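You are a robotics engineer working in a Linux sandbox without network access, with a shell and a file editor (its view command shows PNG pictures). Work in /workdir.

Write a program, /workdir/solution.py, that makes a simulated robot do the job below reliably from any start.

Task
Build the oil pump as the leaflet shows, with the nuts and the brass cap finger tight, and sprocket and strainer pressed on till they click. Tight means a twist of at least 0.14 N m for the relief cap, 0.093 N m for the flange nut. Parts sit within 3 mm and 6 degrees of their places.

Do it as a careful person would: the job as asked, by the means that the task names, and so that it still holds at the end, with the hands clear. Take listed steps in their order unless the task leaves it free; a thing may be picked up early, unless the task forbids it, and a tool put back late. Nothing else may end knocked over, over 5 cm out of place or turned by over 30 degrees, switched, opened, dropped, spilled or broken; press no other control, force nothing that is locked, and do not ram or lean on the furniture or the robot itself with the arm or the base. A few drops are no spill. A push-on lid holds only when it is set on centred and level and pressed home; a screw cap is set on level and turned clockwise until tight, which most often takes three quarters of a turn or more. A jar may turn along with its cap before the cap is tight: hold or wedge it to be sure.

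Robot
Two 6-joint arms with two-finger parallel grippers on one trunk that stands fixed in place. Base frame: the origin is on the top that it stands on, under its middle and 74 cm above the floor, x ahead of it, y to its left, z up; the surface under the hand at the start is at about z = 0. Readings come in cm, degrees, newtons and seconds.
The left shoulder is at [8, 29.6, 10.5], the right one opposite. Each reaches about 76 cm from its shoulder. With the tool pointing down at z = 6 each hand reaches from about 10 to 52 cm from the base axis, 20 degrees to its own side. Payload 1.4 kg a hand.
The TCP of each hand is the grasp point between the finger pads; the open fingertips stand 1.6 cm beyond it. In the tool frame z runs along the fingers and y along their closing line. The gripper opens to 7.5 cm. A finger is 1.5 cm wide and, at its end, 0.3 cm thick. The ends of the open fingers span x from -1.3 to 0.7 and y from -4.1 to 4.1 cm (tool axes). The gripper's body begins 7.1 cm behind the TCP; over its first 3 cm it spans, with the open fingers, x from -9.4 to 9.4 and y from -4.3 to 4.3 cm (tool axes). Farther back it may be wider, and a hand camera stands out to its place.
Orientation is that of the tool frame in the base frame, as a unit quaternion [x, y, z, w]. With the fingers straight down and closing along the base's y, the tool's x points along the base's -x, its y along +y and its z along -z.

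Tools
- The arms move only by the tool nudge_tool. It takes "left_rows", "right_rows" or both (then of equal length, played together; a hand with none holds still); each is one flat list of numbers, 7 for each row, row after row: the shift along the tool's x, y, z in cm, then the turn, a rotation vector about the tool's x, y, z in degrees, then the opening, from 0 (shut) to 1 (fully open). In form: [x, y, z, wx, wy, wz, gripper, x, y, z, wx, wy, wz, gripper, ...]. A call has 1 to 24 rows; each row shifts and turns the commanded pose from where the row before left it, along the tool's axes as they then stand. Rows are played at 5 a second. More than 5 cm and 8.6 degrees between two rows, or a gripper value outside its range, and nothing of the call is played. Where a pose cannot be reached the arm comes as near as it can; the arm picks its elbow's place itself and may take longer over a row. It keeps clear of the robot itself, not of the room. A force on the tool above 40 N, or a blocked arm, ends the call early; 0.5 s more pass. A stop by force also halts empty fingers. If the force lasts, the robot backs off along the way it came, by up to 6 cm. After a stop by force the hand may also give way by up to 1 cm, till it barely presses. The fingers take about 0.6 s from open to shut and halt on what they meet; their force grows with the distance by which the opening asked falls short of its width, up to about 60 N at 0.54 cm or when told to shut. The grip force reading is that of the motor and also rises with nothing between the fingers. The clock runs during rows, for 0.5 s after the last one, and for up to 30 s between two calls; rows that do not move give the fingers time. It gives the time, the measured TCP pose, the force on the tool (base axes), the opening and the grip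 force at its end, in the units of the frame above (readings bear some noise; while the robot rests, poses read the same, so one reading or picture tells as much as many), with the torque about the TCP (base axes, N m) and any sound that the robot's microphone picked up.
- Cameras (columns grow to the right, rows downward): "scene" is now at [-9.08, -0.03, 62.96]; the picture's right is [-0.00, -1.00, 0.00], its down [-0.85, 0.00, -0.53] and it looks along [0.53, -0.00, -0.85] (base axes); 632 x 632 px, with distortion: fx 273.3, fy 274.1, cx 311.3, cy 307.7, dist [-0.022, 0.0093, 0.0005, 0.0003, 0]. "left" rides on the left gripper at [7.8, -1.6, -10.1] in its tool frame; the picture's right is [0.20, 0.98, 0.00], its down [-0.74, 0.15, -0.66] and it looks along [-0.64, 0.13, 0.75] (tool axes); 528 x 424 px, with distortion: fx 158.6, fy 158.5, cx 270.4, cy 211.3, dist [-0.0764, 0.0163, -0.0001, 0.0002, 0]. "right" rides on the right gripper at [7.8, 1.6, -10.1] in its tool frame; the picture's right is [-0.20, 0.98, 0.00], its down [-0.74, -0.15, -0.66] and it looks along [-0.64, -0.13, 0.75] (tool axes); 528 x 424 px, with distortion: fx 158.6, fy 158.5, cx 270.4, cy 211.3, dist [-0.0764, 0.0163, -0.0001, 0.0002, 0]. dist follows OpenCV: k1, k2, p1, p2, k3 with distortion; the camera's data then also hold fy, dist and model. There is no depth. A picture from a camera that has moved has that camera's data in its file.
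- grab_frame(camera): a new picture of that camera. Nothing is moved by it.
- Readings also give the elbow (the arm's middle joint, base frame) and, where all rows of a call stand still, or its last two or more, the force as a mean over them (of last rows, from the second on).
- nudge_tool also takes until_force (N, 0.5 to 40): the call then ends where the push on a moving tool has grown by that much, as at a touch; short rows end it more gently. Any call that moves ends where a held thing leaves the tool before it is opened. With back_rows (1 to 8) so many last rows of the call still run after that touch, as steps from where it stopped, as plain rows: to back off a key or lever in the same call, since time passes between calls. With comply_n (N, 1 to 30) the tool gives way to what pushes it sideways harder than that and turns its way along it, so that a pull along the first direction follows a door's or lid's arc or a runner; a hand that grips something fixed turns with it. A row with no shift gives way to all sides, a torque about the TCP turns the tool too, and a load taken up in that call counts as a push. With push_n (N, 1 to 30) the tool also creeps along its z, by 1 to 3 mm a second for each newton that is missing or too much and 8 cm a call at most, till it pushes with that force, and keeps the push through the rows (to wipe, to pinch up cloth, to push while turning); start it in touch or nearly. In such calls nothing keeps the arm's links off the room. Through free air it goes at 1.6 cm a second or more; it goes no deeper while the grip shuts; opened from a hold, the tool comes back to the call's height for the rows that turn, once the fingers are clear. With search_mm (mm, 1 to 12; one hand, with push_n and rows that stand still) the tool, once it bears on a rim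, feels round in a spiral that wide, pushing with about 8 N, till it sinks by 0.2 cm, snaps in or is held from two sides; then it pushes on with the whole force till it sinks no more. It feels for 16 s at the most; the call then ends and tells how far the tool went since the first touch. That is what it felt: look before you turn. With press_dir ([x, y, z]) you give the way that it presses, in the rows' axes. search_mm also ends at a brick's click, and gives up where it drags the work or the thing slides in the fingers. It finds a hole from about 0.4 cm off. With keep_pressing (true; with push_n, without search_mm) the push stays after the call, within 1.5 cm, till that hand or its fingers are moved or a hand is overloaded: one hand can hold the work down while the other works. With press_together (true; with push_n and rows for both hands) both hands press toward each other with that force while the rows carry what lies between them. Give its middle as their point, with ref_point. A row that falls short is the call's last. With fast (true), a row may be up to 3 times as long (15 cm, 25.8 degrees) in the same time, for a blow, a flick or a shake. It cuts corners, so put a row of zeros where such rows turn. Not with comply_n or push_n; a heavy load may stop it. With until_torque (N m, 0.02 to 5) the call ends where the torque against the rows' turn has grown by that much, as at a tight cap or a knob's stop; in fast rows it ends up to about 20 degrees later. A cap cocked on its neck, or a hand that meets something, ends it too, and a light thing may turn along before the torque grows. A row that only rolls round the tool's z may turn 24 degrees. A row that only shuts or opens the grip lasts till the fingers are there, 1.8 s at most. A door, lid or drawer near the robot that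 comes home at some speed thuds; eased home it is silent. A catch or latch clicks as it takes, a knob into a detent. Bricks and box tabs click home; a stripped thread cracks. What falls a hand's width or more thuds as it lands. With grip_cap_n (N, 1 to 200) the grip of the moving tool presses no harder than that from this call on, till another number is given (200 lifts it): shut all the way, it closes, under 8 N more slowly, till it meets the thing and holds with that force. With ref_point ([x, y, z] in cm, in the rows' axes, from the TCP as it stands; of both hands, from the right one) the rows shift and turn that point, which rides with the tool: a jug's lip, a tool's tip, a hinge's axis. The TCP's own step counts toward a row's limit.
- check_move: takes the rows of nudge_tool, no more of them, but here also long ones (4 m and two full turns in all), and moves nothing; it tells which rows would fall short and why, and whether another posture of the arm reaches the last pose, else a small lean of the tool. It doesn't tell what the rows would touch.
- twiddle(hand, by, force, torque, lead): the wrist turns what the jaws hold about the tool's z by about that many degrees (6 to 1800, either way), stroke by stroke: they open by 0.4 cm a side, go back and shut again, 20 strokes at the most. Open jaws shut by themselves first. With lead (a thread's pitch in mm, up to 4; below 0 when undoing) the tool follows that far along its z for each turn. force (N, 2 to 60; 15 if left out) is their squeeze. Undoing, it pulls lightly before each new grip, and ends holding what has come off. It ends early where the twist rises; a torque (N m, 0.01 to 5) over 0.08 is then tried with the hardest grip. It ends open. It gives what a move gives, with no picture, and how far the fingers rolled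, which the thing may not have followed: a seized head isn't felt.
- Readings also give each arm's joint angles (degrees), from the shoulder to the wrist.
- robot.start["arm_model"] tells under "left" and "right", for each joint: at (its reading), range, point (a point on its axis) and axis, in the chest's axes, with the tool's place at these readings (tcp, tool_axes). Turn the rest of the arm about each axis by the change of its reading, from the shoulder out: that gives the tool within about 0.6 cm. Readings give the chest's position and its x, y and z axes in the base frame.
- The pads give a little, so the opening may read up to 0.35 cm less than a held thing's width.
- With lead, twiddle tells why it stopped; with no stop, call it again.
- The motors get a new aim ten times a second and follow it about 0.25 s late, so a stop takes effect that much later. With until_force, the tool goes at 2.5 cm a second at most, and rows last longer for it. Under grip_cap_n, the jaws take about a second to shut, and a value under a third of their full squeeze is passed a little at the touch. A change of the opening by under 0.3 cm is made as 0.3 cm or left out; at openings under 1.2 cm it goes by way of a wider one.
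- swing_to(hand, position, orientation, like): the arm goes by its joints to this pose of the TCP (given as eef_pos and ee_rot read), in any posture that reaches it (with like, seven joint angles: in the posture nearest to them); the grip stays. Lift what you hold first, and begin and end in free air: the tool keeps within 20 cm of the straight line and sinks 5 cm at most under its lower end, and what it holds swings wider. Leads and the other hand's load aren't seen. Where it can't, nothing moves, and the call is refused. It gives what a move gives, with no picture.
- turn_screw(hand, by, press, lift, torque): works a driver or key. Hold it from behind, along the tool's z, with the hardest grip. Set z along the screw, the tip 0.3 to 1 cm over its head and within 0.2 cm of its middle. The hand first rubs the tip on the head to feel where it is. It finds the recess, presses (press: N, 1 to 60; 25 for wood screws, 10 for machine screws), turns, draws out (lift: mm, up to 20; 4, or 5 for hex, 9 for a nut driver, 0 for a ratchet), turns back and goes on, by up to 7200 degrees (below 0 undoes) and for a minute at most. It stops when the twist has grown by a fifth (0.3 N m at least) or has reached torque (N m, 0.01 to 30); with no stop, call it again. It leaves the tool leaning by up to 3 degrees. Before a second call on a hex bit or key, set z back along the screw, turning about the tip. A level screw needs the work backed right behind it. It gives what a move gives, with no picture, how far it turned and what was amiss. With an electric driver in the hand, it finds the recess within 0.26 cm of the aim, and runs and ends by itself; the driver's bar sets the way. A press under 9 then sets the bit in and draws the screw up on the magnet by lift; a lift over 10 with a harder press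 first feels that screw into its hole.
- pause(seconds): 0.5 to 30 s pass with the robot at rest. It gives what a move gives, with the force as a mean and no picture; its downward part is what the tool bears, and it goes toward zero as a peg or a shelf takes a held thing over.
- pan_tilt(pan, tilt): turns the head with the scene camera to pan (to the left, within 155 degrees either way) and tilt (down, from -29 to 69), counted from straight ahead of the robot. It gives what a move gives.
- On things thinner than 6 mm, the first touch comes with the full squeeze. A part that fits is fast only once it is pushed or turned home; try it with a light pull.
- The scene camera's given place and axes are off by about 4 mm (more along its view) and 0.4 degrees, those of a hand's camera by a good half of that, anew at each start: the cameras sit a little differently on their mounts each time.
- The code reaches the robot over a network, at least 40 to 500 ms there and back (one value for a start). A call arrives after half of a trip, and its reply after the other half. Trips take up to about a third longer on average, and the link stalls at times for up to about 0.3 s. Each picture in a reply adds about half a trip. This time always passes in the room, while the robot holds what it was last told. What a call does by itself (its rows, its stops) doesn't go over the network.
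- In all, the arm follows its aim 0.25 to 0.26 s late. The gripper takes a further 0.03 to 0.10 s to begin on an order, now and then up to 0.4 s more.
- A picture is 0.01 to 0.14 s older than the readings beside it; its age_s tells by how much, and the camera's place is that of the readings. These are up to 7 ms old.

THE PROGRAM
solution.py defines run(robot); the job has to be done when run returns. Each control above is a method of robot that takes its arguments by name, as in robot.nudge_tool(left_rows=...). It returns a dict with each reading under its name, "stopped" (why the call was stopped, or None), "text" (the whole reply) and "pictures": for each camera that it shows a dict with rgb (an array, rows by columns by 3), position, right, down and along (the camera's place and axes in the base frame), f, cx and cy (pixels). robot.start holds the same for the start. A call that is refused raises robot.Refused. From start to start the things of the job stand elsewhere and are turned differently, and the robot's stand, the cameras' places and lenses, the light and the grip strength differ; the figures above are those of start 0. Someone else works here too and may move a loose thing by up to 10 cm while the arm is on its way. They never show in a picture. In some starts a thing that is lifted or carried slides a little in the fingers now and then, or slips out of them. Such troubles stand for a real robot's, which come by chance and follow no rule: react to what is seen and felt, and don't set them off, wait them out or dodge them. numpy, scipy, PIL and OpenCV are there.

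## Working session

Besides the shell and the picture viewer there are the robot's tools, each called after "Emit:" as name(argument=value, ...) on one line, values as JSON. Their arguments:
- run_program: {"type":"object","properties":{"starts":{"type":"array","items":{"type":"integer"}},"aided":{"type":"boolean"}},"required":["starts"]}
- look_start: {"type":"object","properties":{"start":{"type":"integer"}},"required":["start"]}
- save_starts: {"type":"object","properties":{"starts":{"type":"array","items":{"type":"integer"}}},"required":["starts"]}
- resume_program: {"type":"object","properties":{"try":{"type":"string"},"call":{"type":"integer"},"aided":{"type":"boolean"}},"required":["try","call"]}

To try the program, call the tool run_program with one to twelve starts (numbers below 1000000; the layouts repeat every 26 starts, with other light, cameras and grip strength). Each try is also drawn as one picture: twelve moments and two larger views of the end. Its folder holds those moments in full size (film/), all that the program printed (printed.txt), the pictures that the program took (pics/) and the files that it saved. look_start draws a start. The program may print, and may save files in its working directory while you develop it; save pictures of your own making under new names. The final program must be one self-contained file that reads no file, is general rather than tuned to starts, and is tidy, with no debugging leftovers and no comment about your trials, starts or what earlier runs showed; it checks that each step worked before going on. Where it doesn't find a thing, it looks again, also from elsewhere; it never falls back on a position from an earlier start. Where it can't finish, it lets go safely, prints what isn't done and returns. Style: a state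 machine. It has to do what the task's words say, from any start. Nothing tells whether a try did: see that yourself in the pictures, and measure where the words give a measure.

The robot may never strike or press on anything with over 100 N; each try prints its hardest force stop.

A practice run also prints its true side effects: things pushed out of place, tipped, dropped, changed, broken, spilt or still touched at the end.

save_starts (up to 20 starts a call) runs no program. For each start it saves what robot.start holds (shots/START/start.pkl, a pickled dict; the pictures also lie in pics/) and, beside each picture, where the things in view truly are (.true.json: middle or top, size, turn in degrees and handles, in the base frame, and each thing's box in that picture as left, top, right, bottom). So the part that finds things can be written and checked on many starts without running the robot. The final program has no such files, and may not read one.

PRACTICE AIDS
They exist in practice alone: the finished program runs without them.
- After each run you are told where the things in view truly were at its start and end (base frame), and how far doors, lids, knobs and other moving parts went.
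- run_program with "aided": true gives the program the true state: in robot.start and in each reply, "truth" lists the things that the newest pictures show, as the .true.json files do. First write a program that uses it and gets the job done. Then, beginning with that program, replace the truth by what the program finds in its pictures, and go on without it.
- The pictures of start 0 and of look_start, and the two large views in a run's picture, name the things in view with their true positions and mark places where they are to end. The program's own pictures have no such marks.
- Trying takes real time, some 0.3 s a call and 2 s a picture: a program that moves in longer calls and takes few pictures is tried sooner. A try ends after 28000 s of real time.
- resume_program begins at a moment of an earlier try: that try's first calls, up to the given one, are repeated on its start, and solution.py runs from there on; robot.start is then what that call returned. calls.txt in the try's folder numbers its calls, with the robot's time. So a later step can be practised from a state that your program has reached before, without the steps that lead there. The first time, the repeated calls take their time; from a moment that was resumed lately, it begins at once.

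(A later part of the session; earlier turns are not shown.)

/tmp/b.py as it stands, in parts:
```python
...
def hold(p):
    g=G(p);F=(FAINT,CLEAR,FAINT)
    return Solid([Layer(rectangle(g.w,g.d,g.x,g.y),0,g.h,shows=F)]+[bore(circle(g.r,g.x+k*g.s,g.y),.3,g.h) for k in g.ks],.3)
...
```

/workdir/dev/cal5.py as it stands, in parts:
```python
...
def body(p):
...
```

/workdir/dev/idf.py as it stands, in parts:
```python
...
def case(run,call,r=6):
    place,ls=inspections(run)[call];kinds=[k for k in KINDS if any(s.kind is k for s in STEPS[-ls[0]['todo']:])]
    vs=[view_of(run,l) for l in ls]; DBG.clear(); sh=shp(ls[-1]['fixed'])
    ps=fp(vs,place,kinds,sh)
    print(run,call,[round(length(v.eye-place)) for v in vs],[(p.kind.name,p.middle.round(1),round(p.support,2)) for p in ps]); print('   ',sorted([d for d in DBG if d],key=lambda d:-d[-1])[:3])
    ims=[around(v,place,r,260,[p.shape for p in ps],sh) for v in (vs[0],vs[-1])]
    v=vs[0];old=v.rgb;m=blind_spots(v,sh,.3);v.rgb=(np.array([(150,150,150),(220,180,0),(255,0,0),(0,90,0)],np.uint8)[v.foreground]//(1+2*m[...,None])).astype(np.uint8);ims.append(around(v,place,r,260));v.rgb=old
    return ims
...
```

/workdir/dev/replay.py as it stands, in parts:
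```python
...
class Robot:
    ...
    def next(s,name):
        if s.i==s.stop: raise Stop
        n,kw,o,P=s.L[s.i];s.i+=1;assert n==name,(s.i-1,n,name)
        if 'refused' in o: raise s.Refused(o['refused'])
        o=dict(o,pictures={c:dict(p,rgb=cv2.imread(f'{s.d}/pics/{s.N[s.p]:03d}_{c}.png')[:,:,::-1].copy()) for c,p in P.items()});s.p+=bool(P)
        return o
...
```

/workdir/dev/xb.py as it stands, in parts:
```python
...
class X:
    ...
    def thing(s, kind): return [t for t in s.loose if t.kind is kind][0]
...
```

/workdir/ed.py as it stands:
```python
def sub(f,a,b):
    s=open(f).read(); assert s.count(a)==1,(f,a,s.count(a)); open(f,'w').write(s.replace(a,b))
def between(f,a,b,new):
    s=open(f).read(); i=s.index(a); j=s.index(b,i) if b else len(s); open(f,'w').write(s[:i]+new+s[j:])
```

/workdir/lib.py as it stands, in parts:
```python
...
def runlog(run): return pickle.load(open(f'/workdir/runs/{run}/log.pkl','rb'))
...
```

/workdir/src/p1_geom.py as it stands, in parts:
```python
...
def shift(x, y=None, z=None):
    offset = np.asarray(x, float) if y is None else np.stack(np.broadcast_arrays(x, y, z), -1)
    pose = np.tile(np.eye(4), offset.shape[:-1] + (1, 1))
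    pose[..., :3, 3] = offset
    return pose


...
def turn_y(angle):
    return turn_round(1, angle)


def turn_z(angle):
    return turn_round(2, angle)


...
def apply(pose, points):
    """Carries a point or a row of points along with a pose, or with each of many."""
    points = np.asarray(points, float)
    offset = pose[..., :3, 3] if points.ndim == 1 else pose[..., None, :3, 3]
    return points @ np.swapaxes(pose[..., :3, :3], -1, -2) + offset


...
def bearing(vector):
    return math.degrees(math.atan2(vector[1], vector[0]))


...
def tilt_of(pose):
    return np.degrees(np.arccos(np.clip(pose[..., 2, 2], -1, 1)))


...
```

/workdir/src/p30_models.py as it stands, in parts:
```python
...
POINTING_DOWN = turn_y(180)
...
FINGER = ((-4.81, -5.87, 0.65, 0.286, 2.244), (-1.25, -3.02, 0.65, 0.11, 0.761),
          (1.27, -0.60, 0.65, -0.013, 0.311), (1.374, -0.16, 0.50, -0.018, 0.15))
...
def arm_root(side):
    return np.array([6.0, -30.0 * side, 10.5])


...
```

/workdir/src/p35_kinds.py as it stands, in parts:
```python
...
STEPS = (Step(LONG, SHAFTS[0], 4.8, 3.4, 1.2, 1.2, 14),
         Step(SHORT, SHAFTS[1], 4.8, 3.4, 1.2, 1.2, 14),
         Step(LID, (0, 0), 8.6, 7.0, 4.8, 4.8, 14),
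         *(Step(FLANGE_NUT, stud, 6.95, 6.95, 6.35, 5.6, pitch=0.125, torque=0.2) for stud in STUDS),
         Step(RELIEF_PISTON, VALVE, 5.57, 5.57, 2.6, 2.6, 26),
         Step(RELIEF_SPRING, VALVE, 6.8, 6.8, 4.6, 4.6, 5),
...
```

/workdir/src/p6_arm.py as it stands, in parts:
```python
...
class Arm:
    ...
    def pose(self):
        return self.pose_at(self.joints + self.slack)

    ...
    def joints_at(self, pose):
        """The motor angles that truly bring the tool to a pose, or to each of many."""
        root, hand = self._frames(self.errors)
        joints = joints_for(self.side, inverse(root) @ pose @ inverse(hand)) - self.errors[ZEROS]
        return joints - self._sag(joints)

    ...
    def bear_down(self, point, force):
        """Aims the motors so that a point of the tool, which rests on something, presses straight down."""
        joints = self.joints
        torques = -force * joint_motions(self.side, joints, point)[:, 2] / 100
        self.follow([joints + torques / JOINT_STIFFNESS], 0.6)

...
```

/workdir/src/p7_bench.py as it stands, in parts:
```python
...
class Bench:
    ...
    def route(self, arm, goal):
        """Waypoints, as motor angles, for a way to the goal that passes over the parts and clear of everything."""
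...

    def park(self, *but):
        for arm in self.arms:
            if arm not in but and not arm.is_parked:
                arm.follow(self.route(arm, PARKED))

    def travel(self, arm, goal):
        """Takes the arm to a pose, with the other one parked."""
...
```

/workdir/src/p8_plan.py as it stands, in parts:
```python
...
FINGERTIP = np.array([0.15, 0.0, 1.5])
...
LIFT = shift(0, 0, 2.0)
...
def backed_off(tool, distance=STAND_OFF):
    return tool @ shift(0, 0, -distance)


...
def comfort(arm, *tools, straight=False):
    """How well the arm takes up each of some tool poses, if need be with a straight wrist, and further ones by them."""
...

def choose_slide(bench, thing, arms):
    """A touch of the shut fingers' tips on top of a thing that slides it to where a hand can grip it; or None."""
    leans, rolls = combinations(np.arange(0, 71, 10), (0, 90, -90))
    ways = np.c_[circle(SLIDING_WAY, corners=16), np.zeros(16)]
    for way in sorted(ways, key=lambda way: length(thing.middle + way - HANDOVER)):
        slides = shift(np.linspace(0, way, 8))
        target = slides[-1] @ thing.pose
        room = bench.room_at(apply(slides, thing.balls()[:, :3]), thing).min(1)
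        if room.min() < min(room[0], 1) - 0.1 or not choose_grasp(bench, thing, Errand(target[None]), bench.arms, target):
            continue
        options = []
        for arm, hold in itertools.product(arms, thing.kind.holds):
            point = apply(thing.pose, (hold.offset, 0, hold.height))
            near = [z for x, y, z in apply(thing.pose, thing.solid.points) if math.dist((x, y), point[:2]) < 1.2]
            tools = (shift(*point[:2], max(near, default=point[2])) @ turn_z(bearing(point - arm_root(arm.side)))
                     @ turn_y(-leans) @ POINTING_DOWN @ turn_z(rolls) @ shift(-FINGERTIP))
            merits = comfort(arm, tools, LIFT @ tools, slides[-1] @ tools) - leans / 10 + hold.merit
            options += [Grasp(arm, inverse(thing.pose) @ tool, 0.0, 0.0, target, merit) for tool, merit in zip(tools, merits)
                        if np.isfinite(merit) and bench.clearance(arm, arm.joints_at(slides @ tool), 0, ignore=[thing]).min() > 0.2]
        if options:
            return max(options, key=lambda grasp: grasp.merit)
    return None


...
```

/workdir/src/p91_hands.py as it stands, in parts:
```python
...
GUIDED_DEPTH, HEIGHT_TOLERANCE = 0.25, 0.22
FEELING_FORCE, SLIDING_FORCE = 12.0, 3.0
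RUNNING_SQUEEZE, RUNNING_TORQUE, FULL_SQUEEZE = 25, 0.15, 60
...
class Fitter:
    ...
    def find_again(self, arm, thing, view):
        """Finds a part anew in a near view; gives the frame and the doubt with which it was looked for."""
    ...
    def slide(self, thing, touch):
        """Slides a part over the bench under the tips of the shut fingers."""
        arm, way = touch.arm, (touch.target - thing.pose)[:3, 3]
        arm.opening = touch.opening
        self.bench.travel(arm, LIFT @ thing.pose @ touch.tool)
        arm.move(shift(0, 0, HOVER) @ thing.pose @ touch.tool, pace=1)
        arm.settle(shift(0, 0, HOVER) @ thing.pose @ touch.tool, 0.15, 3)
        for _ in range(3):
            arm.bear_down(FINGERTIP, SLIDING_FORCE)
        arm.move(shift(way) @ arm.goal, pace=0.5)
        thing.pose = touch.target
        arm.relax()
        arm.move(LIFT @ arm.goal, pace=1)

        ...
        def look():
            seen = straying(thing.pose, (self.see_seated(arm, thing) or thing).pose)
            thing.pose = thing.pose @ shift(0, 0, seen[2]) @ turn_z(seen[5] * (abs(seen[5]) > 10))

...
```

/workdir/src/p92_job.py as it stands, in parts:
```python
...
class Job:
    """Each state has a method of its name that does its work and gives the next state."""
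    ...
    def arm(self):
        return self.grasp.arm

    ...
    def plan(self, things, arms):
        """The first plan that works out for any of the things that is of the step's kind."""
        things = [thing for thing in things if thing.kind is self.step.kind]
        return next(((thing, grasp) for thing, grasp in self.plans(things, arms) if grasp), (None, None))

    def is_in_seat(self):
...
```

```bash
cd /workdir && python3 - <<'E'
from lib import *
for run,a,b in (('022_start77',185,194),('022_start70',531,540)):
  for i in range(a,b):
    n,k,o,p=runlog(run)[i]
    if 'left_eef_pos' in o: print(i,len(k.get('left_rows',[]))//7,o['left_eef_pos'],o['left_contact_force'],o['left_joint angles'],[t['centre'] for t in o.get('truth',[]) if t['name']==('pump cover' if '77' in run else 'flange nut')][:3])
print(FINGER)
E
sed -n 51,202p src/p30_models.py
```

```text
185 12 [70.28, 7.91, 4.34] [10.7, -2.5, 0.6] [15.0, 61.6, 0.0, 47.5, 23.5, 88.8, 87.6] [[72.5, 7.7, 1.1]]
186 2 [70.38, 8.09, 3.2] [6.3, -1.2, 0.0] [14.8, 61.7, 0.0, 50.3, 20.2, 88.7, 87.6] [[72.5, 7.7, 1.1]]
187 1 [70.35, 8.13, 2.41] [-1.9, 0.7, 1.8] [14.7, 62.5, 0.0, 50.2, 19.9, 88.5, 87.6] [[72.5, 7.7, 1.1]]
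188 6 [70.24, 8.14, 2.32] [-0.2, 0.3, 2.9] [14.7, 62.6, 0.0, 50.1, 20.4, 88.5, 87.6] [[72.5, 7.7, 1.1]]
189 1 [70.27, 8.11, 2.34] [4.2, -1.3, 3.2] [14.7, 62.4, 0.0, 50.5, 19.9, 88.5, 87.6] [[72.5, 7.7, 1.1]]
190 1 [70.28, 8.1, 2.31] [2.1, -1.1, 3.3] [14.7, 62.3, 0.0, 50.9, 19.4, 88.4, 87.6] [[72.5, 7.7, 1.1]]
191 15 [63.0, 8.74, 0.18] [2.9, -1.1, 0.6] [16.4, 46.8, 0.0, 83.5, 5.1, 90.4, 89.3] [[72.3, 7.7, 1.1]]
192 1 [63.09, 8.74, 0.18] [-4.1, 2.7, 1.9] [16.4, 46.8, 0.0, 83.7, 4.5, 90.5, 89.5] [[72.3, 7.7, 1.1]]
193 3 [62.83, 8.88, 1.54] [0.2, -0.1, -1.1] [16.4, 45.1, 0.0, 82.9, 7.8, 90.4, 89.4] [[72.3, 7.7, 1.1]]
531 8 [41.1, 18.36, 4.65] [-4.1, 1.4, 0.1] [25.5, 23.9, 0.0, 93.8, 62.0, 91.0, -81.6] [[42.5, 37.6, 6.2], [39.0, 45.2, 6.2], [40.9, 18.6, 0.6]]
532 2 [41.14, 18.31, 2.96] [0.0, -0.3, 1.3] [25.6, 25.1, 0.0, 95.9, 58.7, 91.0, -81.5] [[42.5, 37.6, 6.2], [39.0, 45.2, 6.2], [40.9, 18.6, 0.6]]
533 2 [41.09, 18.32, 2.82] [-1.7, 1.5, 2.7] [25.6, 25.3, 0.0, 96.0, 58.7, 90.8, -81.5] [[42.5, 37.6, 6.2], [39.0, 45.2, 6.2], [40.9, 18.6, 0.6]]
534 1 [41.1, 18.31, 2.82] [-0.9, 0.7, 2.4] [25.6, 25.3, 0.0, 96.0, 58.6, 90.9, -81.5] [[42.5, 37.6, 6.2], [39.0, 45.2, 6.2], [40.9, 18.6, 0.6]]
535 1 [41.1, 18.31, 2.82] [-0.5, 0.5, 4.0] [25.6, 25.2, 0.0, 96.0, 58.6, 90.9, -81.5] [[42.5, 37.6, 6.2], [39.0, 45.2, 6.2], [40.9, 18.6, 0.6]]
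536 15 [38.57, 12.22, 2.85] [-1.0, 1.8, 1.2] [35.7, 27.5, 0.0, 92.8, 60.0, 91.4, -71.1] [[42.5, 37.6, 6.2], [39.0, 45.2, 6.2], [38.7, 13.2, 0.6]]
537 1 [38.69, 12.37, 2.95] [0.5, 0.1, 0.1] [35.6, 27.4, 0.0, 92.7, 60.1, 91.8, -71.1] [[42.5, 37.6, 6.2], [39.0, 45.2, 6.2], [38.7, 13.2, 0.6]]
538 3 [38.57, 12.3, 4.36] [-0.6, 0.6, -2.6] [35.8, 26.9, 0.0, 90.2, 63.6, 91.7, -71.1] [[42.5, 37.6, 6.2], [39.0, 45.2, 6.2], [38.7, 13.2, 0.6]]
539 12 [39.19, 13.46, 9.85] [4.3, -2.1, 0.9] [27.0, 12.9, 0.0, 96.1, 51.1, 90.8, -1.6] [[42.5, 37.6, 6.2], [39.0, 45.2, 6.2], [38.7, 13.2, 0.6]]
((-4.81, -5.87, 0.65, 0.286, 2.244), (-1.25, -3.02, 0.65, 0.11, 0.761), (1.27, -0.6, 0.65, -0.013, 0.311), (1.374, -0.16, 0.5, -0.018, 0.15))
NUT = Solid([*turned(((0, 0.85), (0.1, 0.85), (0.26, 0.72))),
             Layer(circle(0.745, corners=6), 0.26, 1.05, shows=(CLEAR, CLEAR, FAINT)), bore(circle(0.41), 0, 1.05)], 0.1)
PISTON = Solid(turned(((0, 0.58), (0.1, 0.68), (1.9, 0.68), (1.96, 0.62), (1.96, 0.3), (4.1, 0.3), (4.2, 0.2))), 0.1,
               band=(0.77, 0.96, 0.68))
SPRING = Solid([*turned(((0, 0.6), (2.6, 0.6))), bore(circle(0.44), 0.01, 2.6)], 0.1)
CAP = Solid([Layer(circle(1.52, corners=6), 0, 2.83, shows=(CLEAR, FAINT, CLEAR)),
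             Layer(circle(1.52, corners=6), 2.83, 2.9, circle(1.43, corners=6), shows=(FAINT, FAINT, FAINT)),
             bore(circle(1.03), 0, 2.6)])
SPROCKET = Solid([Layer(toothed(18, ((2.33, 0.255), (2.7, 0.055))), 0, 0.38, shows=(FAINT, CLEAR, HIDDEN)),
                  Layer(circle(1.08), 0.38, 1.4), bore(circle(0.55), 0, 1.4)])
STRAINER = Solid(turned(((0, 0.66), (0.15, 0.81), (1.5, 0.81), (1.5, 1.08), (1.75, 1.08), (1.75, 0.81), (5.47, 0.81),
                         (6.5, 2.4), (7.4, 2.4))))

LARGE_RACK = Solid([Layer(rectangle(17.0, 5.66), 0, 1.6, shows=(FAINT, CLEAR, FAINT)),
                    Layer(rectangle(20.6, 2.4), 0, 0.3, shows=(HIDDEN, HIDDEN, HIDDEN)),
                    *(bore(circle(0.75, x), 0.3, 1.6) for x in (-5.7, 0, 5.7))], 0.3)
SMALL_RACK = Solid([Layer(rectangle(11.0, 4.0), 0, 1.3, shows=(FAINT, CLEAR, FAINT)),
                    Layer(rectangle(14.6, 2.4), 0, 0.3, shows=(HIDDEN, HIDDEN, HIDDEN)),
                    *(bore(circle(0.7, x), 0.3, 1.3) for x in (-2.7, 2.7))], 0.3)
LEAFLET_SHEET = Layer(rectangle(42.2, 0.35), 0, 26.1, rectangle(42.2, 0.35, 0, 15), shows=(FAINT, FAINT, FAINT))
LEAFLET = Solid([LEAFLET_SHEET,
                 Layer(rectangle(41.6, 19, 0, 9.6), 0, 24, rectangle(30, 0.3, 0, 14.1), shows=(HIDDEN, HIDDEN, HIDDEN))], 0.6)
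BACK_WALL = Solid([Layer(rectangle(140, 4, 0, 42), 0, 80),
                   *(Layer(rectangle(16, 12, x, 34), 0, 24) for x in (-62, 62))], 5)


# ---------------------------------------------------------------------------
# The arms' build
# ---------------------------------------------------------------------------

SIDE = {"right": 1, "left": -1}
JOINT_AXES = (2, 1, 1, 1, 0, 2)
JOINT_LEAST = np.array([-148.0, -88, 2, -88, 2, -118])
JOINT_MOST = np.array([173.0, 118, 175, 88, 178, 118])
SHOULDER_OUT, UPPER_ARM, FOREARM, ELBOW_KINK, WRIST = 2.0, 26.4, 25.22, 13.76, 7.4
WRIST_TO_TOOL = np.array([4.4, 0.0, 16.63])
FULL_OPENING = 7.5
DRAWN_IN = np.array([0.0, -35, 100, 70, 90, 0])
PARKED = np.array([0.0, -35, 100, 50, 90, 0])
UPPER_ARM_BALLS, LINK_BALLS = 4, 13
POINTING_DOWN = turn_y(180)
# Cross-sections of a finger in the tool frame: z, back and front in x, inner and outer face in y.
FINGER = ((-4.81, -5.87, 0.65, 0.286, 2.244), (-1.25, -3.02, 0.65, 0.11, 0.761),
          (1.27, -0.60, 0.65, -0.013, 0.311), (1.374, -0.16, 0.50, -0.018, 0.15))
POLE = Solid([Layer(rectangle(6, 6), 3, 66, rectangle(18, 8, -6))], 5)
POLE_FOOT = Solid([Layer(rectangle(10, 10), 0, 3)], 5)
ARM_FOOT = Solid([Layer(rectangle(8, 21), 0, 1.5), Layer(circle(6, corners=12), 1.5, 12)], 5)


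@lru_cache(maxsize=64)
def fingers(opening):
    layers = []
    for side in (-1, 1):
        rings = [rectangle(front - back, outer - inner, (front + back) / 2, side * (opening + inner + outer) / 2)
                 for _, back, front, inner, outer in FINGER]
        layers += [Layer(rings[k], FINGER[k][0], FINGER[k + 1][0], rings[k + 1],
                         shows=(HIDDEN, FAINT if k == 2 else HIDDEN, FAINT)) for k in range(3)]
    return Solid(layers)


def arm_root(side):
    return np.array([6.0, -30.0 * side, 10.5])


def camera_mount(side):
    """Where a hand's camera is meant to sit in the tool frame."""
    right, along = unit((-0.203 * side, 0.979, 0)), unit((-0.643, -0.1333 * side, 0.7543))
    mount = shift(7.8, 1.6 * side, -10.1)
    mount[:3, :3] = Rotation.from_matrix(np.c_[right, np.cross(along, right), along]).as_matrix()
    return mount


def link_frames(side, joints):
    """The frames of the six links, each with its origin in its joint, and then the tool's."""
    q = np.moveaxis(np.asarray(joints, float), -1, 0)
    steps = (shift(arm_root(side)) @ turn_z(side * q[0]),
             shift(SHOULDER_OUT, 0, 0) @ turn_y(q[1]),
             shift(0, 0, UPPER_ARM) @ turn_y(q[2] - ELBOW_KINK),
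             shift(0, 0, FOREARM) @ turn_y(q[3] + ELBOW_KINK),
             shift(0, 0, WRIST) @ turn_x(side * (q[4] - 90)),
             turn_z(side * q[5]),
             shift(WRIST_TO_TOOL))
    return list(itertools.accumulate(steps, np.matmul))


def joint_motions(side, joints, point):
    """How a point of the tool shifts (cm) and the tool turns for a radian of each joint: one row a joint."""
    frames = link_frames(side, joints)
    axes = np.stack([frame[..., :3, axis] * (1 if axis == 1 else side) for frame, axis in zip(frames, JOINT_AXES)], -2)
    levers = np.stack([apply(frames[6], point) - frame[..., :3, 3] for frame in frames[:6]], -2)
    return np.concatenate([np.cross(axes, levers), axes], -1)


def joints_for(side, tool):
    """The joint angles for a tool pose, or for each of many; NaN where the arm is too short."""
    x, y, z = np.moveaxis(apply(tool, -WRIST_TO_TOOL) - arm_root(side), -1, 0)
    swing = np.arctan2(y, x)
    hand = turn_z(-np.degrees(swing)) @ tool
    pitch = np.arctan2(hand[..., 0, 2], hand[..., 2, 2]) % (2 * np.pi)
    out, up = np.hypot(x, y) - SHOULDER_OUT - WRIST * np.sin(pitch), z - WRIST * np.cos(pitch)
    cosine = (out ** 2 + up ** 2 - UPPER_ARM ** 2 - FOREARM ** 2) / (2 * UPPER_ARM * FOREARM)
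    bend = np.arccos(np.where(np.abs(cosine) < 1, cosine, np.nan))
    shoulder = np.arctan2(out, up) - np.arctan2(FOREARM * np.sin(bend), UPPER_ARM + FOREARM * cosine)
    elbow = bend + np.radians(ELBOW_KINK)
    yaw = np.pi / 2 - side * np.arcsin(np.clip(hand[..., 1, 2], -1, 1))
    roll = np.arctan2(hand[..., 1, 0], hand[..., 1, 1])
    return np.degrees(np.stack([side * swing, shoulder, elbow, pitch - shoulder - elbow, yaw, side * roll], -1))


def balls_along(start, end, radius, number):
    return np.c_[np.linspace(start, end, number), np.full(number, radius)]


@lru_cache(maxsize=64)
def finger_balls(opening):
    """Balls (x, y, z, radius) that cover the fingers, in the tool frame."""
    balls = []
    for z, number in ((1.38, 3), (0.85, 4), (0.1, 4), (-0.7, 5), (-1.6, 5), (-2.7, 4), (-3.9, 4)):
        back, front, inner, outer = (np.interp(z, *np.array(FINGER).T[[0, k]]) for k in (1, 2, 3, 4))
        radius = max((outer - inner) / 2, 0.17)
        for y in np.array([-1, 1]) * (opening / 2 + inner + radius):
            balls.append(balls_along((back + radius, y, z), (front - radius, y, z), radius, number))
    return np.vstack(balls)


@lru_cache(maxsize=64)
def hand_balls(side, opening):
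    """Balls that cover the gripper's body and the camera, in the tool frame."""
    slides = [balls_along((-9.0, y, -5.7), (-0.4, y, -5.7), 1.3, 6) for y in (-opening / 2 - 1.2, opening / 2 + 1.2)]
    housing = [balls_along((-8.4, y, -7.8), (-0.9, y, -7.8), 2.0, 4) for y in (-2.8, 0, 2.8)]
    camera = camera_mount(side)[:3, 3]
    return np.vstack([*slides, *housing, balls_along((-4.4, 0, -11), (-4.4, 0, -18), 3.8, 3), [(-8, 0, -10.5, 2.5)],
                      balls_along((0, 0, -14), camera, 1.2, 5), [(*(camera + (0.4, 0, -0.5)), 2.0)]])


def arm_balls(side, joints, opening, carried):
    """The centres and radii of balls that cover an arm, with some room to spare, its fingers and their load."""
    frames = link_frames(side, joints)
    links = ((frames[1], balls_along((0, 0, 8), (0, 0, UPPER_ARM), 5.0, UPPER_ARM_BALLS)),
             (frames[2] @ turn_y(ELBOW_KINK), balls_along((-6, 0, 0), (-6, 0, 24.5), 4.2, 6)),
             (frames[3], balls_along((0, 0, WRIST), (-7, 0, WRIST), 4.0, 3)),
             (frames[6], hand_balls(side, round(opening, 1)) + (0, 0, 0, 0.3)),
             (frames[6], finger_balls(round(opening, 1))),
             (frames[6], carried))
    return (np.concatenate([apply(frame, balls[:, :3]) for frame, balls in links], -2),
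            np.concatenate([balls[:, 3] for _, balls in links]))


def ease(joints):
    """How many degrees the joints are from the nearest end of their range, or from a stretched elbow."""
    spare = np.minimum(joints - JOINT_LEAST - (0, 0, 28, 0, 0, 0), JOINT_MOST - joints).min(-1)
    return np.nan_to_num(spare, nan=-99.0)
```

```bash
cd /workdir && tail -n +70 dev/fake.py; time python3 dev/fake.py 2 0 2>&1 | cut -c1-420
```

```text
    Arm.bear_down=lambda a,*x: None;Arm.settle=lambda *a,**k:None
    def slide(f,t,g): out.append(f'SLIDE {t.kind.name} {t.middle[:2].round()} by {(g.target-t.pose)[:2,3].round()} q{g.arm.joints_at(t.pose@g.tool).round()}');SLIDE(f,t,g)
    Fitter.slide=slide
    rec=Job.recover
    def recover(j):
        ts=[t for t in b.loose if j.to_do and t.kind is j.step.kind]
        if ts: out[-1]+=f' {ts[0].middle[:2].round()} tilt {tilt_of(ts[0].pose):.0f} room {b.room_at(ts[0].balls()[:,:3],ts[0]).min():.1f}'
        for a in b.arms: a.load=None;a.aim=a.q=PARKED
        if j.to_do and j.to_do.pop(0).kind is LONG: b.fixed.append(Thing(LONG_GEAR,B@shift(-1.6,0,1.2),LONG))
        b.setbacks=0
        return State.SEARCH if j.to_do else State.DONE
    Job.recover=recover
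    try: job.run()
    except Exception: out.append(traceback.format_exc())
    Job.recover=rec
    return f'{s}/{seed} B{B[:2,3].round()} n{len(tr)} {time.time()-t0:.0f}s {ROWS[0]//5}s: '+' | '.join(o for o in out if o!='The pump is built.').replace('Setback in ','!').replace('to be gripped where it was seen','')
if __name__=='__main__':
    from multiprocessing import Pool
    seed,mod=int(sys.argv[1]),int(sys.argv[2]); ss=[int(x) for x in sys.argv[3:]] or range(26)
    for r in Pool(2).imap(one,[(s,seed,mod) for s in ss]): print(r,flush=True)
0/2 B[38. -5.] n11 32s 407s: cover [38. 17.] tilt 0 l m3.2 L8 RELAY0 | piston [ 70. -11.] tilt 0 r m0.9 L52 RELAY0
1/2 B[48. 15.] n11 32s 328s: screw span 115 lean 22 | screw span 125 lean 22 | strainer [60. 10.] tilt 76 r m-7.3 L120 RELAY76
2/2 B[42.  7.] n11 26s 334s: 
3/2 B[34. -1.] n11 30s 386s: strainer [25. -8.] tilt 83 r m-0.9 L45 RELAY76
4/2 B[38. 34.] n11 31s 338s: right body views [23, 23, 30] | strainer [53. 40.] tilt 76 l m-1.1 L60 RELAY76
5/2 B[39.  5.] n11 18s 340s: 
6/2 B[40. -5.] n11 22s 354s: strainer [52. -2.] tilt 76 l m0.2 L37 RELAY76
7/2 B[ 39. -15.] n11 21s 361s: cover [51. 28.] tilt 0 l m3.2 L8 RELAY0
8/2 B[39.  5.] n11 18s 364s: screw span 125 lean 15 | strainer [41. 42.] tilt 76 l m1.7 L22 RELAY76
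9/2 B[39. -6.] n11 18s 350s: strainer [37. 22.] tilt 92 l m-2.3 L60 RELAY76
10/2 B[39. -5.] n11 19s 355s: shaft [36. 22.] tilt 90 r m-5.4 L45 RELAY0
11/2 B[25. 41.] n11 22s 337s: right body views [30, 40, 30]
12/2 B[38.  5.] n11 26s 355s: 
13/2 B[29. 40.] n11 28s 407s: right body views [30, 40, 30] | nut [18. 29.] tilt 0 r m-3.7 L45 RELAY0 | strainer [ 9. 64.] tilt 76 l m-0.6 L75 RELAY76
14/2 B[34. 35.] n11 28s 375s: right body views [23, 23, 30] | strainer [14. 21.] tilt 76 r m-6.3 L67 RELAY76
15/2 B[38. 35.] n11 24s 329s: right body views [30, 23, 30]
16/2 B[39. -6.] n11 26s 342s: 
17/2 B[38.  5.] n11 26s 391s: cover [19.  9.] tilt 0 l m1.8 L0 RELAY0 | strainer [48. 33.] tilt 76 l m-0.1 L30 RELAY76
18/2 B[39. 39.] n11 49s 394s: right body views [30, 30, 30] | shaft [36. 60.] tilt 90 l m-2.9 L90 RELAY49 | cover [53. 58.] tilt 0 l m-0.9 L45 RELAY0 | !INSPECT: there is no flange nut  [41. 19.] tilt 0 room -0.1 | piston [17. 28.] tilt 0 r m1.3 L52 RELAY0 | strainer [26. 39.] tilt 76 l m-2.5 L82 RELAY76
19/2 B[40. 41.] n11 27s 345s: right body views [30, 40, 30] | SLIDE drive sprocket [59. 73.] by [-5. -5.] q[-35.  58.  60.  13.  95. -87.]
20/2 B[39.  5.] n11 27s 360s: strainer [51. 12.] tilt 76 l m-1.9 L60 RELAY76
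21/2 B[35. 35.] n11 29s 376s: right body views [23, 30, 30] | strainer [15. 24.] tilt 76 r m-6.8 L120 RELAY76
22/2 B[41. 15.] n11 26s 357s: strainer [60. 12.] tilt 76 l m-4.0 L82 RELAY76
23/2 B[ 38. -15.] n11 27s 381s: cover [27. 32.] tilt 0 l m1.5 L8 RELAY0 | nut [ 18. -34.] tilt 0 r m-1.1 L15 RELAY0
24/2 B[ 45. -11.] n11 29s 380s: nut [ 65. -33.] tilt 0 r m1.0 L38 RELAY0 | screw span 90 lean 15 | nut [ 67. -40.] tilt 0 r m1.5 L38 RELAY0 | piston [ 67. -19.] tilt 0 r m2.3 L45 RELAY0
25/2 B[38.  5.] n11 42s 364s: SLIDE pump cover [72.  8.] by [-7.  0.] q[14. 63. 44. 33. 89. 88.] | cover [66.  8.] tilt 0 l m0.7 L38 RELAY0 | !TAKE: the left arm has no free way [  1. -13.] tilt 0 room 4.4 | strainer [46. -3.] tilt 84 r m-1.9 L67 RELAY76
real	6m6.586s
user	11m33.679s
sys	0m0.571s
```

```bash
cd /workdir && grep -H "slid" runs/*/trace.txt | grep -v 022_start77 | cut -c1-170; ls dev; python3 - <<'E'
from ed import *
f='src/p8_plan.py'
sub(f,'''        for arm, hold in itertools.product(arms, thing.kind.holds):
            point = apply(thing.pose, (hold.offset, 0, hold.height))
            near = [z for x, y, z in apply(thing.pose, thing.solid.points) if math.dist((x, y), point[:2]) < 1.2]
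            tools = (shift(*point[:2], max(near, default=point[2])) @ turn_z(bearing(point - arm_root(arm.side)))
                     @ turn_y(-leans) @ POINTING_DOWN @ turn_z(rolls) @ shift(-FINGERTIP))
            merits = comfort(arm, tools, LIFT @ tools, slides[-1] @ tools) - leans / 10 + hold.merit
''','''        for arm, point in itertools.product(arms, touch_points(thing)):
            tools = (shift(point) @ turn_z(bearing(point - arm_root(arm.side)))
                     @ turn_y(-leans) @ POINTING_DOWN @ turn_z(rolls) @ shift(-FINGERTIP))
            merits = comfort(arm, tools, LIFT @ tools, slides[-1] @ tools) - leans / 10
''')
sub(f,'''def choose_slide(''','''def touch_points(thing):
    """Where fingertips get a purchase on top of a thing: in the mouths of its widest bores, or else over its holds."""
    bores = [layer for layer, _ in thing.solid.layers if layer.hole and not 20 < tilt_of(thing.pose) < 160]
    spots = [(*bore_.outline.mean(0), 0) for bore_ in bores if np.ptp(bore_.outline[:, 1]) > 1]
    for spot in apply(thing.pose, spots or [(hold.offset, 0, hold.height) for hold in thing.kind.holds]):
        near = [z for x, y, z in apply(thing.pose, thing.solid.points) if math.dist((x, y), spot[:2]) < 1.2]
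        yield np.array([*spot[:2], max(near, default=spot[2])])


def choose_slide(''')
sub(f,"np.arange(0, 71, 10), (0, 90, -90)","np.arange(0, 71, 5), (0, 90, -90)")
f='src/p91_hands.py'
sub(f,'''        self.bench.travel(arm, LIFT @ thing.pose @ touch.tool)
''','''        self.bench.travel(arm, LIFT @ thing.pose @ touch.tool)
        self.find_again(arm, thing, arm.look())
''')
sub(f,"arm.bear_down(FINGERTIP, SLIDING_FORCE)","arm.bear_down(FINGERTIP, SLIDING_FORCE + min(self.bench.setbacks, 5))")
sub(f,"FEELING_FORCE, SLIDING_FORCE = 12.0, 3.0","FEELING_FORCE, SLIDING_FORCE = 12.0, 4.0")
f='src/p92_job.py'
sub(f,'''        return next(((thing, grasp) for thing, grasp in self.plans(things, arms) if grasp), (None, None))
''','''        for thing, grasp in self.plans(things, arms):
            if grasp and self.bench.has_way(grasp.arm, backed_off(thing.pose @ grasp.tool)):
                return thing, grasp
            if grasp and len(arms) > 1:
                plans = (self.plan(things, [arm]) for arm in sorted(arms, key=lambda arm: arm is grasp.arm))
                return next(filter(all, plans), (None, None))
        return None, None
''')
f='src/p7_bench.py'
sub(f,'''    def park(self''','''    def has_way(self, arm, goal):
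        try:
            return bool(self.route(arm, arm.joints_at(goal)))
        except NoWay:
            return False

    def park(self''')
E
cat > dev/only.py <<'E'
_ready = Job.get_ready
def _ready2(j):
    r = _ready(j)
    j.to_do = [STEPS[2], STEPS[3], STEPS[4], STEPS[5]] if j.bench.body.pose[1, 3] < 20 else [STEPS[0], STEPS[2], STEPS[9]]
    return r
Job.get_ready = _ready2
E
./mk.sh dev/trace.py dev/only.py
```

```text
runs/020_start70/trace.txt:[874 1496]    slid [54.87, 65.41, 1.11] [52.19, 58.94, 1.11] ('T', [53.1, 59.9, 1.1], -83.0, 0)
runs/020_start71/trace.txt:[785 1154]    slid [58.98, 72.74, 0.7] [56.3, 66.27, 0.7] ('T', [59.2, 73.3, 0.7], 172.0, 0)
runs/020_start71/trace.txt:[812 1198]    slid [58.85, 72.63, 0.68] [56.17, 66.16, 0.68] ('T', [59.1, 73.2, 0.7], 172.0, 0)
runs/020_start71/trace.txt:[840 1242]    slid [58.92, 72.77, 0.7] [56.24, 66.3, 0.7] ('T', [59.0, 73.1, 0.7], 172.0, 0)
runs/020_start71/trace.txt:[853 1265]    slid [58.56, 72.59, 0.69] [55.88, 66.13, 0.69] ('T', [59.0, 73.0, 0.7], 173.0, 0)
runs/020_start71/trace.txt:[866 1288]    slid [58.43, 72.17, 0.7] [55.75, 65.7, 0.7] ('T', [58.3, 72.2, 0.7], 175.0, 0)
runs/020_start71/trace.txt:[881 1313]    slid [57.86, 71.55, 0.7] [55.18, 65.08, 0.7] ('T', [57.0, 68.1, 0.7], 175.0, 0)
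runs/022_start70/trace.txt:[538 1007]    slid [40.91, 18.99, 0.53] [38.23, 12.52, 0.53] ('T', [38.7, 13.2, 0.6], -54.0, 0)
ba.py
ba2.py
c1.py
c2.py
c3.py
cal1.py
cal2.py
cal3.py
cal4.py
cal5.py
cal6.py
cal7.py
cal8.py
d1.py
d2.py
d3.py
d4.py
d5.py
d6.py
d7.py
err.py
ev.py
fake.py
fing.py
idf.py
ih.py
leans.py
odd.py
parts.py
rec.py
replay.py
selfc.py
trace.py
tw.py
x1.py
x2.py
x3.py
x4.py
x5.py
x_cal.py
x_self.py
xb.py
2433 lines
```

Emit:
run_program(starts=[77,71], aided=true)

```text
start 77: the program ran to its end; ended at 1365 s after 758 calls; force stops 0; side effects: none; picture: runs/023_start77/film.png
truly, at the start (base frame, cm): long shaft gear middle [45.0, 26.0, 3.7], turned -137.0 degrees; short shaft gear middle [55.2, 33.6, 2.4], turned 79.0 degrees; pump cover middle [72.5, 7.7, 1.1], turned -176.0 degrees; relief piston middle [20.8, 10.0, 2.1], turned 172.0 degrees; relief spring middle [24.6, -8.6, 1.3], turned 19.0 degrees; flange nut middle [0.9, -13.4, 0.6], turned -166.0 degrees; flange nut middle [39.9, -12.0, 0.6], turned 18.0 degrees; flange nut middle [43.6, -9.0, 0.6], turned -27.0 degrees; relief cap middle [30.1, 13.7, 1.5], turned -53.0 degrees; drive sprocket middle [62.2, 38.8, 0.7], turned -133.0 degrees; oil strainer middle [45.7, -3.0, 2.1], turned 145.0 degrees; leaflet middle [52.4, -20.6, 13.3], turned -133.0 degrees; engine oil bottle middle [19.8, -62.2, 10.2], turned -134.0 degrees
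truly, at the end (base frame, cm): long shaft gear middle [45.0, 26.0, 3.7], turned -137.0 degrees; short shaft gear middle [55.2, 33.6, 2.4], turned 79.0 degrees; pump cover middle [38.9, 4.9, 5.9], turned -135.0 degrees; relief piston middle [20.8, 10.0, 2.1], turned 172.0 degrees; relief spring middle [24.6, -8.6, 1.3], turned 19.0 degrees; flange nut middle [39.0, 0.1, 6.2], turned -144.0 degrees; flange nut middle [41.9, 7.9, 6.2], turned 22.0 degrees; flange nut middle [34.0, 5.0, 6.2], turned -15.0 degrees; relief cap middle [30.1, 13.7, 1.5], turned -53.0 degrees; drive sprocket middle [62.2, 38.8, 0.7], turned -133.0 degrees; oil strainer middle [45.7, -3.0, 2.1], turned 145.0 degrees; leaflet middle [52.4, -20.6, 13.3], turned -133.0 degrees; engine oil bottle middle [19.8, -62.2, 10.2], turned -134.0 degrees
Setback in SCREW: the flange nut is not on its thread
Setback in SCREW: the flange nut is not on its thread
The pump is built.

start 71: the program ran to its end; ended at 468 s after 330 calls; force stops 0; side effects: none; picture: runs/023_start71/film.png
truly, at the start (base frame, cm): long shaft gear middle [36.2, 71.1, 3.7], turned 72.0 degrees; short shaft gear middle [34.5, 65.3, 2.4], turned -180.0 degrees; pump cover middle [22.7, 41.5, 1.1], turned -71.0 degrees; relief piston middle [47.7, 14.6, 2.1], turned 126.0 degrees; relief spring middle [37.5, 17.4, 1.3], turned 105.0 degrees; flange nut middle [41.0, 22.6, 0.6], turned 147.0 degrees; flange nut middle [33.7, 18.8, 0.6], turned -124.0 degrees; flange nut middle [21.2, 20.7, 0.6], turned -33.0 degrees; relief cap middle [36.8, 3.2, 1.5], turned -163.0 degrees; drive sprocket middle [59.2, 73.4, 0.7], turned 172.0 degrees; oil strainer middle [25.7, 56.2, 1.6], turned -120.0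 degrees; leaflet middle [63.3, 30.4, 13.3], turned -84.0 degrees; engine oil bottle middle [73.0, -20.0, 10.2], turned -89.0 degrees
truly, at the end (base frame, cm): long shaft gear middle [36.2, 71.1, 3.7], turned 72.0 degrees; pump cover middle [39.1, 41.0, 5.9], turned -90.0 degrees; relief piston middle [47.7, 14.6, 2.1], turned 126.0 degrees; relief spring middle [37.5, 17.4, 1.3], turned 105.0 degrees; flange nut middle [41.0, 22.6, 0.6], turned 147.0 degrees; flange nut middle [33.7, 18.8, 0.6], turned -124.0 degrees; flange nut middle [21.2, 20.7, 0.6], turned -33.0 degrees; relief cap middle [36.8, 3.2, 1.5], turned -163.0 degrees; drive sprocket middle [38.8, 41.5, 7.7], turned 133.0 degrees; oil strainer middle [25.7, 56.2, 1.6], turned -120.0 degrees; leaflet middle [63.3, 30.4, 13.3], turned -84.0 degrees
Not done: drive sprocket
```

```bash
cd /workdir && W=200 ./tr 023_start77 60 2000 'bearings|inhand' | grep -E -B9 -A3 "!!|slid" | cut -c1-200; echo; ./tr 023_start71 30 2000 'bearings|inhand|bear ' | head -70
```

```text
67 inspect [70,8] left [(cover,[72.5,7.96,1.06],0,.65)]
92 inspect [1,-13] right [(nut,[1.15,-12.91,.53],0,.77)]
97 inspect [72,8] left [(cover,[72.46,7.96,1.04],0,.62)]
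97 grasp left lean 45.02 w 0 0 merit -3.9 q [15,63,46,29,89,87] [17,44,81,13,90,89] to [64.4,7.88,-.06]
97 == SLIDE cover
104 bear 4 3.41 [-9,2.7,2.7,-.04]
105 bear 4 3.44 [8.1,-1.3,6.8,.06]
106 bear 4 3.47 [.4,-.7,3.2,.02]
109 slid [72.46,7.96,1.04] [65.46,7.96,1.04] (T,[66.8,7.4,1.1],177,0)
113 inspect [65,8] left [(cover,[67.03,7.77,1.08],0,.59)]
113 grasp left lean 45 w 2.35 4.15 merit -2.19 q [24,59,48,33,107,16] [74,3,133,9,118,31] to [22.13,-3.4,0]
113 == TAKE cover
--
434 bear 5 6.33 [-1.2,-1.3,3.4,.01]
435 bear 8 6.29 [1.3,.9,6.4,.07]
436 bear 2 6.38 [.2,-.9,2.3,-.01]
437 height 6.45 6.38 (T,[39,.1,6.9],-136,0)
438 bear 6 6.31 [-2.2,-1.9,3,.02]
442 thread True [(8.43,3.0),(8.25,4.3),(8.43,-2.2),(8.48,-7.7),(8.43,3.3)]
442 == LET_GO nut
445 == SCREW nut
447 seated [.76,.71,.73] (123,6.37,[0,-0,.01,.04,0,4.22]) (T,[39,.1,6.9],149,0)
452 !!  the nut is not on its thread [screw:2096]
455 == CHECK nut
456 seated [.75,.75,.75,.74] (123,6.34,[.01,-.01,-.03,.06,.01,3.07]) (T,[39,.1,6.9],150,0)
458 seated [.66,.65,.62,.43] (123,6.37,[-0,-.02,-.01,.03,.03,1.08]) (T,[39,.1,6.9],150,0)
461 seated [.74,.74,.73,.73] (128,6.29,[.01,.01,-.08,-.05,-.03,2.65]) (T,[39,.1,6.9],150,0)
463 seated [.71,.71,.71,.71] (130,6.27,[-.06,-.01,-.1,.01,-.13,-5.42]) (T,[39,.1,6.9],150,0)
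463 == SCREW nut
466 seated [.69,.77,.76] (123,6.38,[-.01,0,.1,.02,-.01,6.07]) (T,[39,.1,6.9],150,0)
472 stroke fast -103 w 1.22 1.22 tq -.04 [2.3,1.2,1.5,.06] [.16,.05,.32]
479 stroke fast -120 w 1.21 1.21 tq .01 [-2.7,-4.9,.4,.05] [.03,.1,.69]
482 seated [.69,.57,.57] (130,6.32,[.01,0,.02,-.01,-.06,-1.25]) (T,[39,.1,6.8],-79,0)
487 stroke fast -120 w 1.22 1.22 tq -.02 [-6.8,-7.1,-.5,.06] [-.02,.17,.6]
493 !!  the nut is not on its thread [screw:2096]
496 == CHECK nut
497 seated [.71,.71,.69,.71] (130,6.18,[0,.03,-.1,-.05,-.01,7.07]) (T,[39,.1,6.8],161,0)
499 seated [.73,.72,.72,.72] (123,6.24,[-0,-0,-.04,-.02,.01,2.14]) (T,[39,.1,6.8],161,0)

35 body [38.34,39.55] -90.61 [[-.7,-.1,.4,2.3,-0,2.9,-.3,-.4,-.3,.1,-.7],[.9,-.2,.1,1,.1,-.1,-.4,.1,-.3,0,-.8]]
60 inspect [21,39] left [(cover,[22.01,41.46,1.09],0,.71)]
76 inspect [35,68] left [(long ,[34.01,64.94,3.68],0,.63),(long ,[35.85,70.64,3.69],0,.65)]
80 inspect [57,72] left [(sprocket,[59.22,72.81,.7],0,.54)]
84 inspect [36,71] left [(long ,[34.09,64.95,3.67],0,.65),(long ,[35.93,70.64,3.69],0,.65)]
84 grasp left lean 7.5 w 1.4 3.2 merit 5.34 q [-51,46,54,71,91,-0] [-19,20,93,59,90,-4] to [38.36,41.15,1.2]
84 == TAKE long 
93 took [.61,.61,.61,.61,.47] 1.29 slip [.03,0,.07]
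93 == SET_IN long 
121 lowered [-.09,-.03,.36] -> [.17,.01,-2.35,.57,-1.42,-.07] [4.2,1.7,7.3,-.03]
122 height 1.14 1.04 (T,[36.2,71.1,3.7],72,0)
122 == LET_GO long 
125 == CHECK long 
126 seated [.54,.54,.54,.54] (234,1.16,[-.01,-0,-.04,.14,-.1,-.16]) (T,[36.2,71.1,3.7],72,0)
130 inspect [22,41] left [(cover,[22.03,41.28,1.07],0,.7)]
130 grasp left lean 0 w 2.35 4.15 merit .14 q [-44,-9,135,53,91,66] [-24,20,92,67,90,67] to [38.34,39.55,4.8]
130 == TAKE cover
138 took [.61,.61,.61,.61,.59] 2.34 slip [-0,-0,-.11]
138 == SET_IN cover
166 lowered [-.05,-.09,.2] -> [-.02,.04,-2.22,-.52,-.3,.19] [3.2,.3,7.3,.04]
167 height 4.78 4.75 (T,[39,41.1,5.9],-90,0)
167 == LET_GO cover
170 == CHECK cover
171 seated [.62,.62,.62,.62] (338,4.82,[-.03,0,.01,.1,-.07,.49]) (T,[39,41.1,5.9],-90,0)
175 inspect [59,73] left [(sprocket,[58.88,72.81,.69],0,.55)]
175 grasp left lean 45.02 w 0 0 merit -3.9 q [-44,63,47,24,87,86] [-41,45,80,8,90,89] to [56.2,66.34,-.01]
175 == SLIDE sprocket
184 slid [58.88,72.81,.69] [56.2,66.34,.69] (T,[57.1,68.6,.7],169,0)
188 inspect [56,66] left [(sprocket,[56.82,68.03,.7],0,.52)]
188 grasp left lean 45 w 2.16 3.96 merit 1.12 q [-35,59,49,27,101,10] [52,4,135,-5,89,1] to [29,-1,0]
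188 == TAKE sprocket
198 took [.56,.56,.56,.56,.5] 2.07 slip [.34,0,-.04]
198 == SET_DOWN sprocket
208 lowered [.05,-.01,.24] -> [.05,-.01,.24,.04,-.1,.08] [-.7,.2,1.1,-.03]
215 inspect [29,-1] left [(sprocket,[29.01,-.92,.71],0,.55)]
215 grasp left lean 7.5 w 2.16 3.96 merit 4.96 q [51,31,87,53,89,1] [-19,20,88,64,90,-4] to [38.36,41.15,7.1]
215 == TAKE sprocket
225 took [.51,.51,.51,.51,.47] 2.07 slip [-.18,-0,-0]
225 == SET_IN sprocket
238 lowered [-.02,-.03,.34] -> [.07,-.04,-1.55,.16,-.98,.03] [4.3,2.2,6.4,-.05]
239 height 7.12 7.05 (T,[39.1,41.6,7.7],135,1)
239 == PRESS sprocket
252 == LET_GO sprocket
255 == CHECK sprocket
256 seated [.44,.44,.44,.44] (285,6.88,[.02,.07,-.22,-.04,-.12,.58]) (T,[38.9,41.6,7.7],135,0)
256 == REGRIP sprocket
262 == PRESS sprocket
274 == LET_GO sprocket
277 == CHECK sprocket
278 seated [.41,.41,.42,.41] None (T,[38.9,41.5,7.7],134,0)
280 seated [.49,.49,.49,.49] (299,6.89,[-.09,.02,-.29,-.1,-.1,-1.67]) (T,[38.9,41.5,7.7],134,0)
280 == REGRIP sprocket
288 == PRESS sprocket
301 == LET_GO sprocket
304 == CHECK sprocket
305 seated [.44,.44,.44,.44] (301,6.93,[-.04,.03,-.16,.04,-.11,-1.48]) (T,[38.9,41.6,7.7],134,0)
305 == REGRIP sprocket
311 == PRESS sprocket
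323 == LET_GO sprocket
326 == CHECK sprocket
327 seated [.41,.41,.41,.41] None (T,[38.8,41.5,7.7],133,0)
329 seated [.49,.49,.49,.49] (295,6.73,[-.05,.03,-.41,-.16,-.11,.05]) (T,[38.8,41.5,7.7],133,0)
329 == FINISH sprocket
330 END 517.8 73.32
```

```bash
cd /workdir && sed -i "s/for s in STEPS\[-ls\[0\]\['todo'\]:\])\]/for s in STEPS[-ls[0]['todo']*(run[:3]!='023'):])]/" dev/idf.py && python3 dev/idf.py 023_start71 76 84 2>&1 | cut -c1-260; python3 - <<'E'
from lib import *
for i in list(range(445,454))+list(range(486,495)):
    n,k,o,p=runlog('023_start77')[i]
    if 'right_eef_pos' in o: print(i,n,[x for x in k if 'rows' in x],o['right_eef_pos'],o['right_contact_force'],o['right_joint angles'],o['right_grip_width'],o['right_gripper_force'],o['left_grip_width'])
E
```

```text
023_start71 76 [20] [('short shaft gear', array([34. , 64.9,  2.4]), 0.63), ('long shaft gear', array([35.8, 70.6,  3.7]), 0.62)]
    [('long shaft gear', 0, 0.92, [0.63], 293, 12.1), ('short shaft gear', 0, 0.79, [0.63], 296, 9.1), ('short shaft gear', 0, 0.78, [0.6], 275, 7.3)]
023_start71 84 [22] [('long shaft gear', array([35.9, 70.6,  3.7]), 0.62)]
    [('long shaft gear', 0, 0.9, [0.62], 294, 11.5), ('short shaft gear', 0, 0.8, [0.6], 271, 7.7), ('short shaft gear', 49, 0.8, [0.42], 340, 4.0)]
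445 nudge_tool ['right_rows'] [37.4, 1.08, 11.76] [-4.4, -6.0, -3.2] [47.9, 36.1, 0.0, 57.9, 80.0, 112.7, 78.9] 2.52 0.1 2.89
446 nudge_tool ['right_rows'] [38.78, 0.15, 10.98] [-5.5, -4.3, -2.2] [41.3, 37.5, 0.0, 57.2, 74.5, 76.0, -45.3] 2.21 0.1 2.89
448 nudge_tool ['right_rows'] [38.81, 0.12, 11.0] [-2.2, -0.8, -2.1] [41.3, 37.5, 0.0, 57.2, 74.5, 76.0, -45.4] 2.21 0.1 2.89
449 nudge_tool ['right_rows'] [38.87, 0.16, 8.58] [2.6, 2.5, 1.5] [41.3, 37.4, 0.0, 62.8, 69.3, 76.0, -45.3] 2.21 0.2 2.89
450 nudge_tool ['right_rows'] [38.76, -0.15, 8.51] [4.6, 4.4, 1.7] [41.1, 36.7, 0.0, 64.0, 68.9, 76.1, -45.4] 2.21 0.0 2.89
451 nudge_tool ['right_rows'] [39.19, 0.12, 9.39] [-3.2, -2.5, -2.5] [41.2, 36.2, 0.0, 63.0, 68.7, 76.6, -45.6] 2.21 0.1 2.89
452 nudge_tool ['right_rows'] [39.52, 0.04, 9.45] [1.0, 1.0, 0.9] [41.1, 36.1, 0.0, 63.2, 68.1, 77.1, -45.8] 0.0 29.5 2.89
453 nudge_tool ['right_rows'] [39.46, 0.13, 9.57] [-1.2, -0.7, -0.3] [41.2, 36.1, 0.0, 62.8, 68.4, 77.2, -45.8] 0.0 29.9 2.89
486 nudge_tool ['right_rows'] [38.99, -0.16, 9.02] [-0.9, -0.8, -0.6] [41.0, 37.3, 0.0, 62.0, 72.0, 74.5, -56.8] 1.22 21.1 7.5
487 nudge_tool ['right_rows'] [38.79, 0.22, 8.92] [-6.8, -7.1, -0.5] [41.6, 37.9, 0.0, 61.2, 73.2, 100.3, 61.9] 1.22 21.5 7.5
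488 nudge_tool ['right_rows'] [38.73, 0.36, 8.77] [-1.1, -0.8, -0.7] [41.8, 38.3, 0.0, 60.8, 73.4, 100.4, 62.0] 2.33 0.0 7.5
489 nudge_tool ['right_rows'] [38.85, 0.16, 8.82] [2.3, 3.1, 1.2] [41.3, 38.0, 0.0, 61.3, 72.3, 74.3, -56.6] 2.33 0.1 7.5
490 nudge_tool ['right_rows'] [38.93, 0.12, 8.8] [-0.7, -0.9, 0.0] [41.2, 38.0, 0.0, 61.3, 72.3, 74.4, -56.7] 2.33 0.0 7.5
491 nudge_tool ['right_rows'] [38.79, -0.05, 8.3] [6.4, 4.6, 1.3] [41.2, 37.8, 0.0, 62.6, 71.5, 74.5, -56.9] 2.33 0.1 7.5
492 nudge_tool ['right_rows'] [39.15, -0.17, 8.98] [5.1, 3.8, 1.6] [40.9, 37.4, 0.0, 61.8, 71.9, 74.6, -56.6] 2.33 0.1 7.5
493 nudge_tool ['right_rows'] [39.1, -0.25, 9.29] [-0.5, -1.1, 0.4] [40.8, 37.2, 0.0, 61.5, 72.4, 74.4, -56.5] 0.0 4.5 7.5
494 nudge_tool ['right_rows'] [38.95, -0.05, 9.42] [4.0, 1.9, 1.3] [41.1, 37.2, 0.0, 61.2, 72.5, 74.5, -56.3] 0.0 3.8 7.5
```

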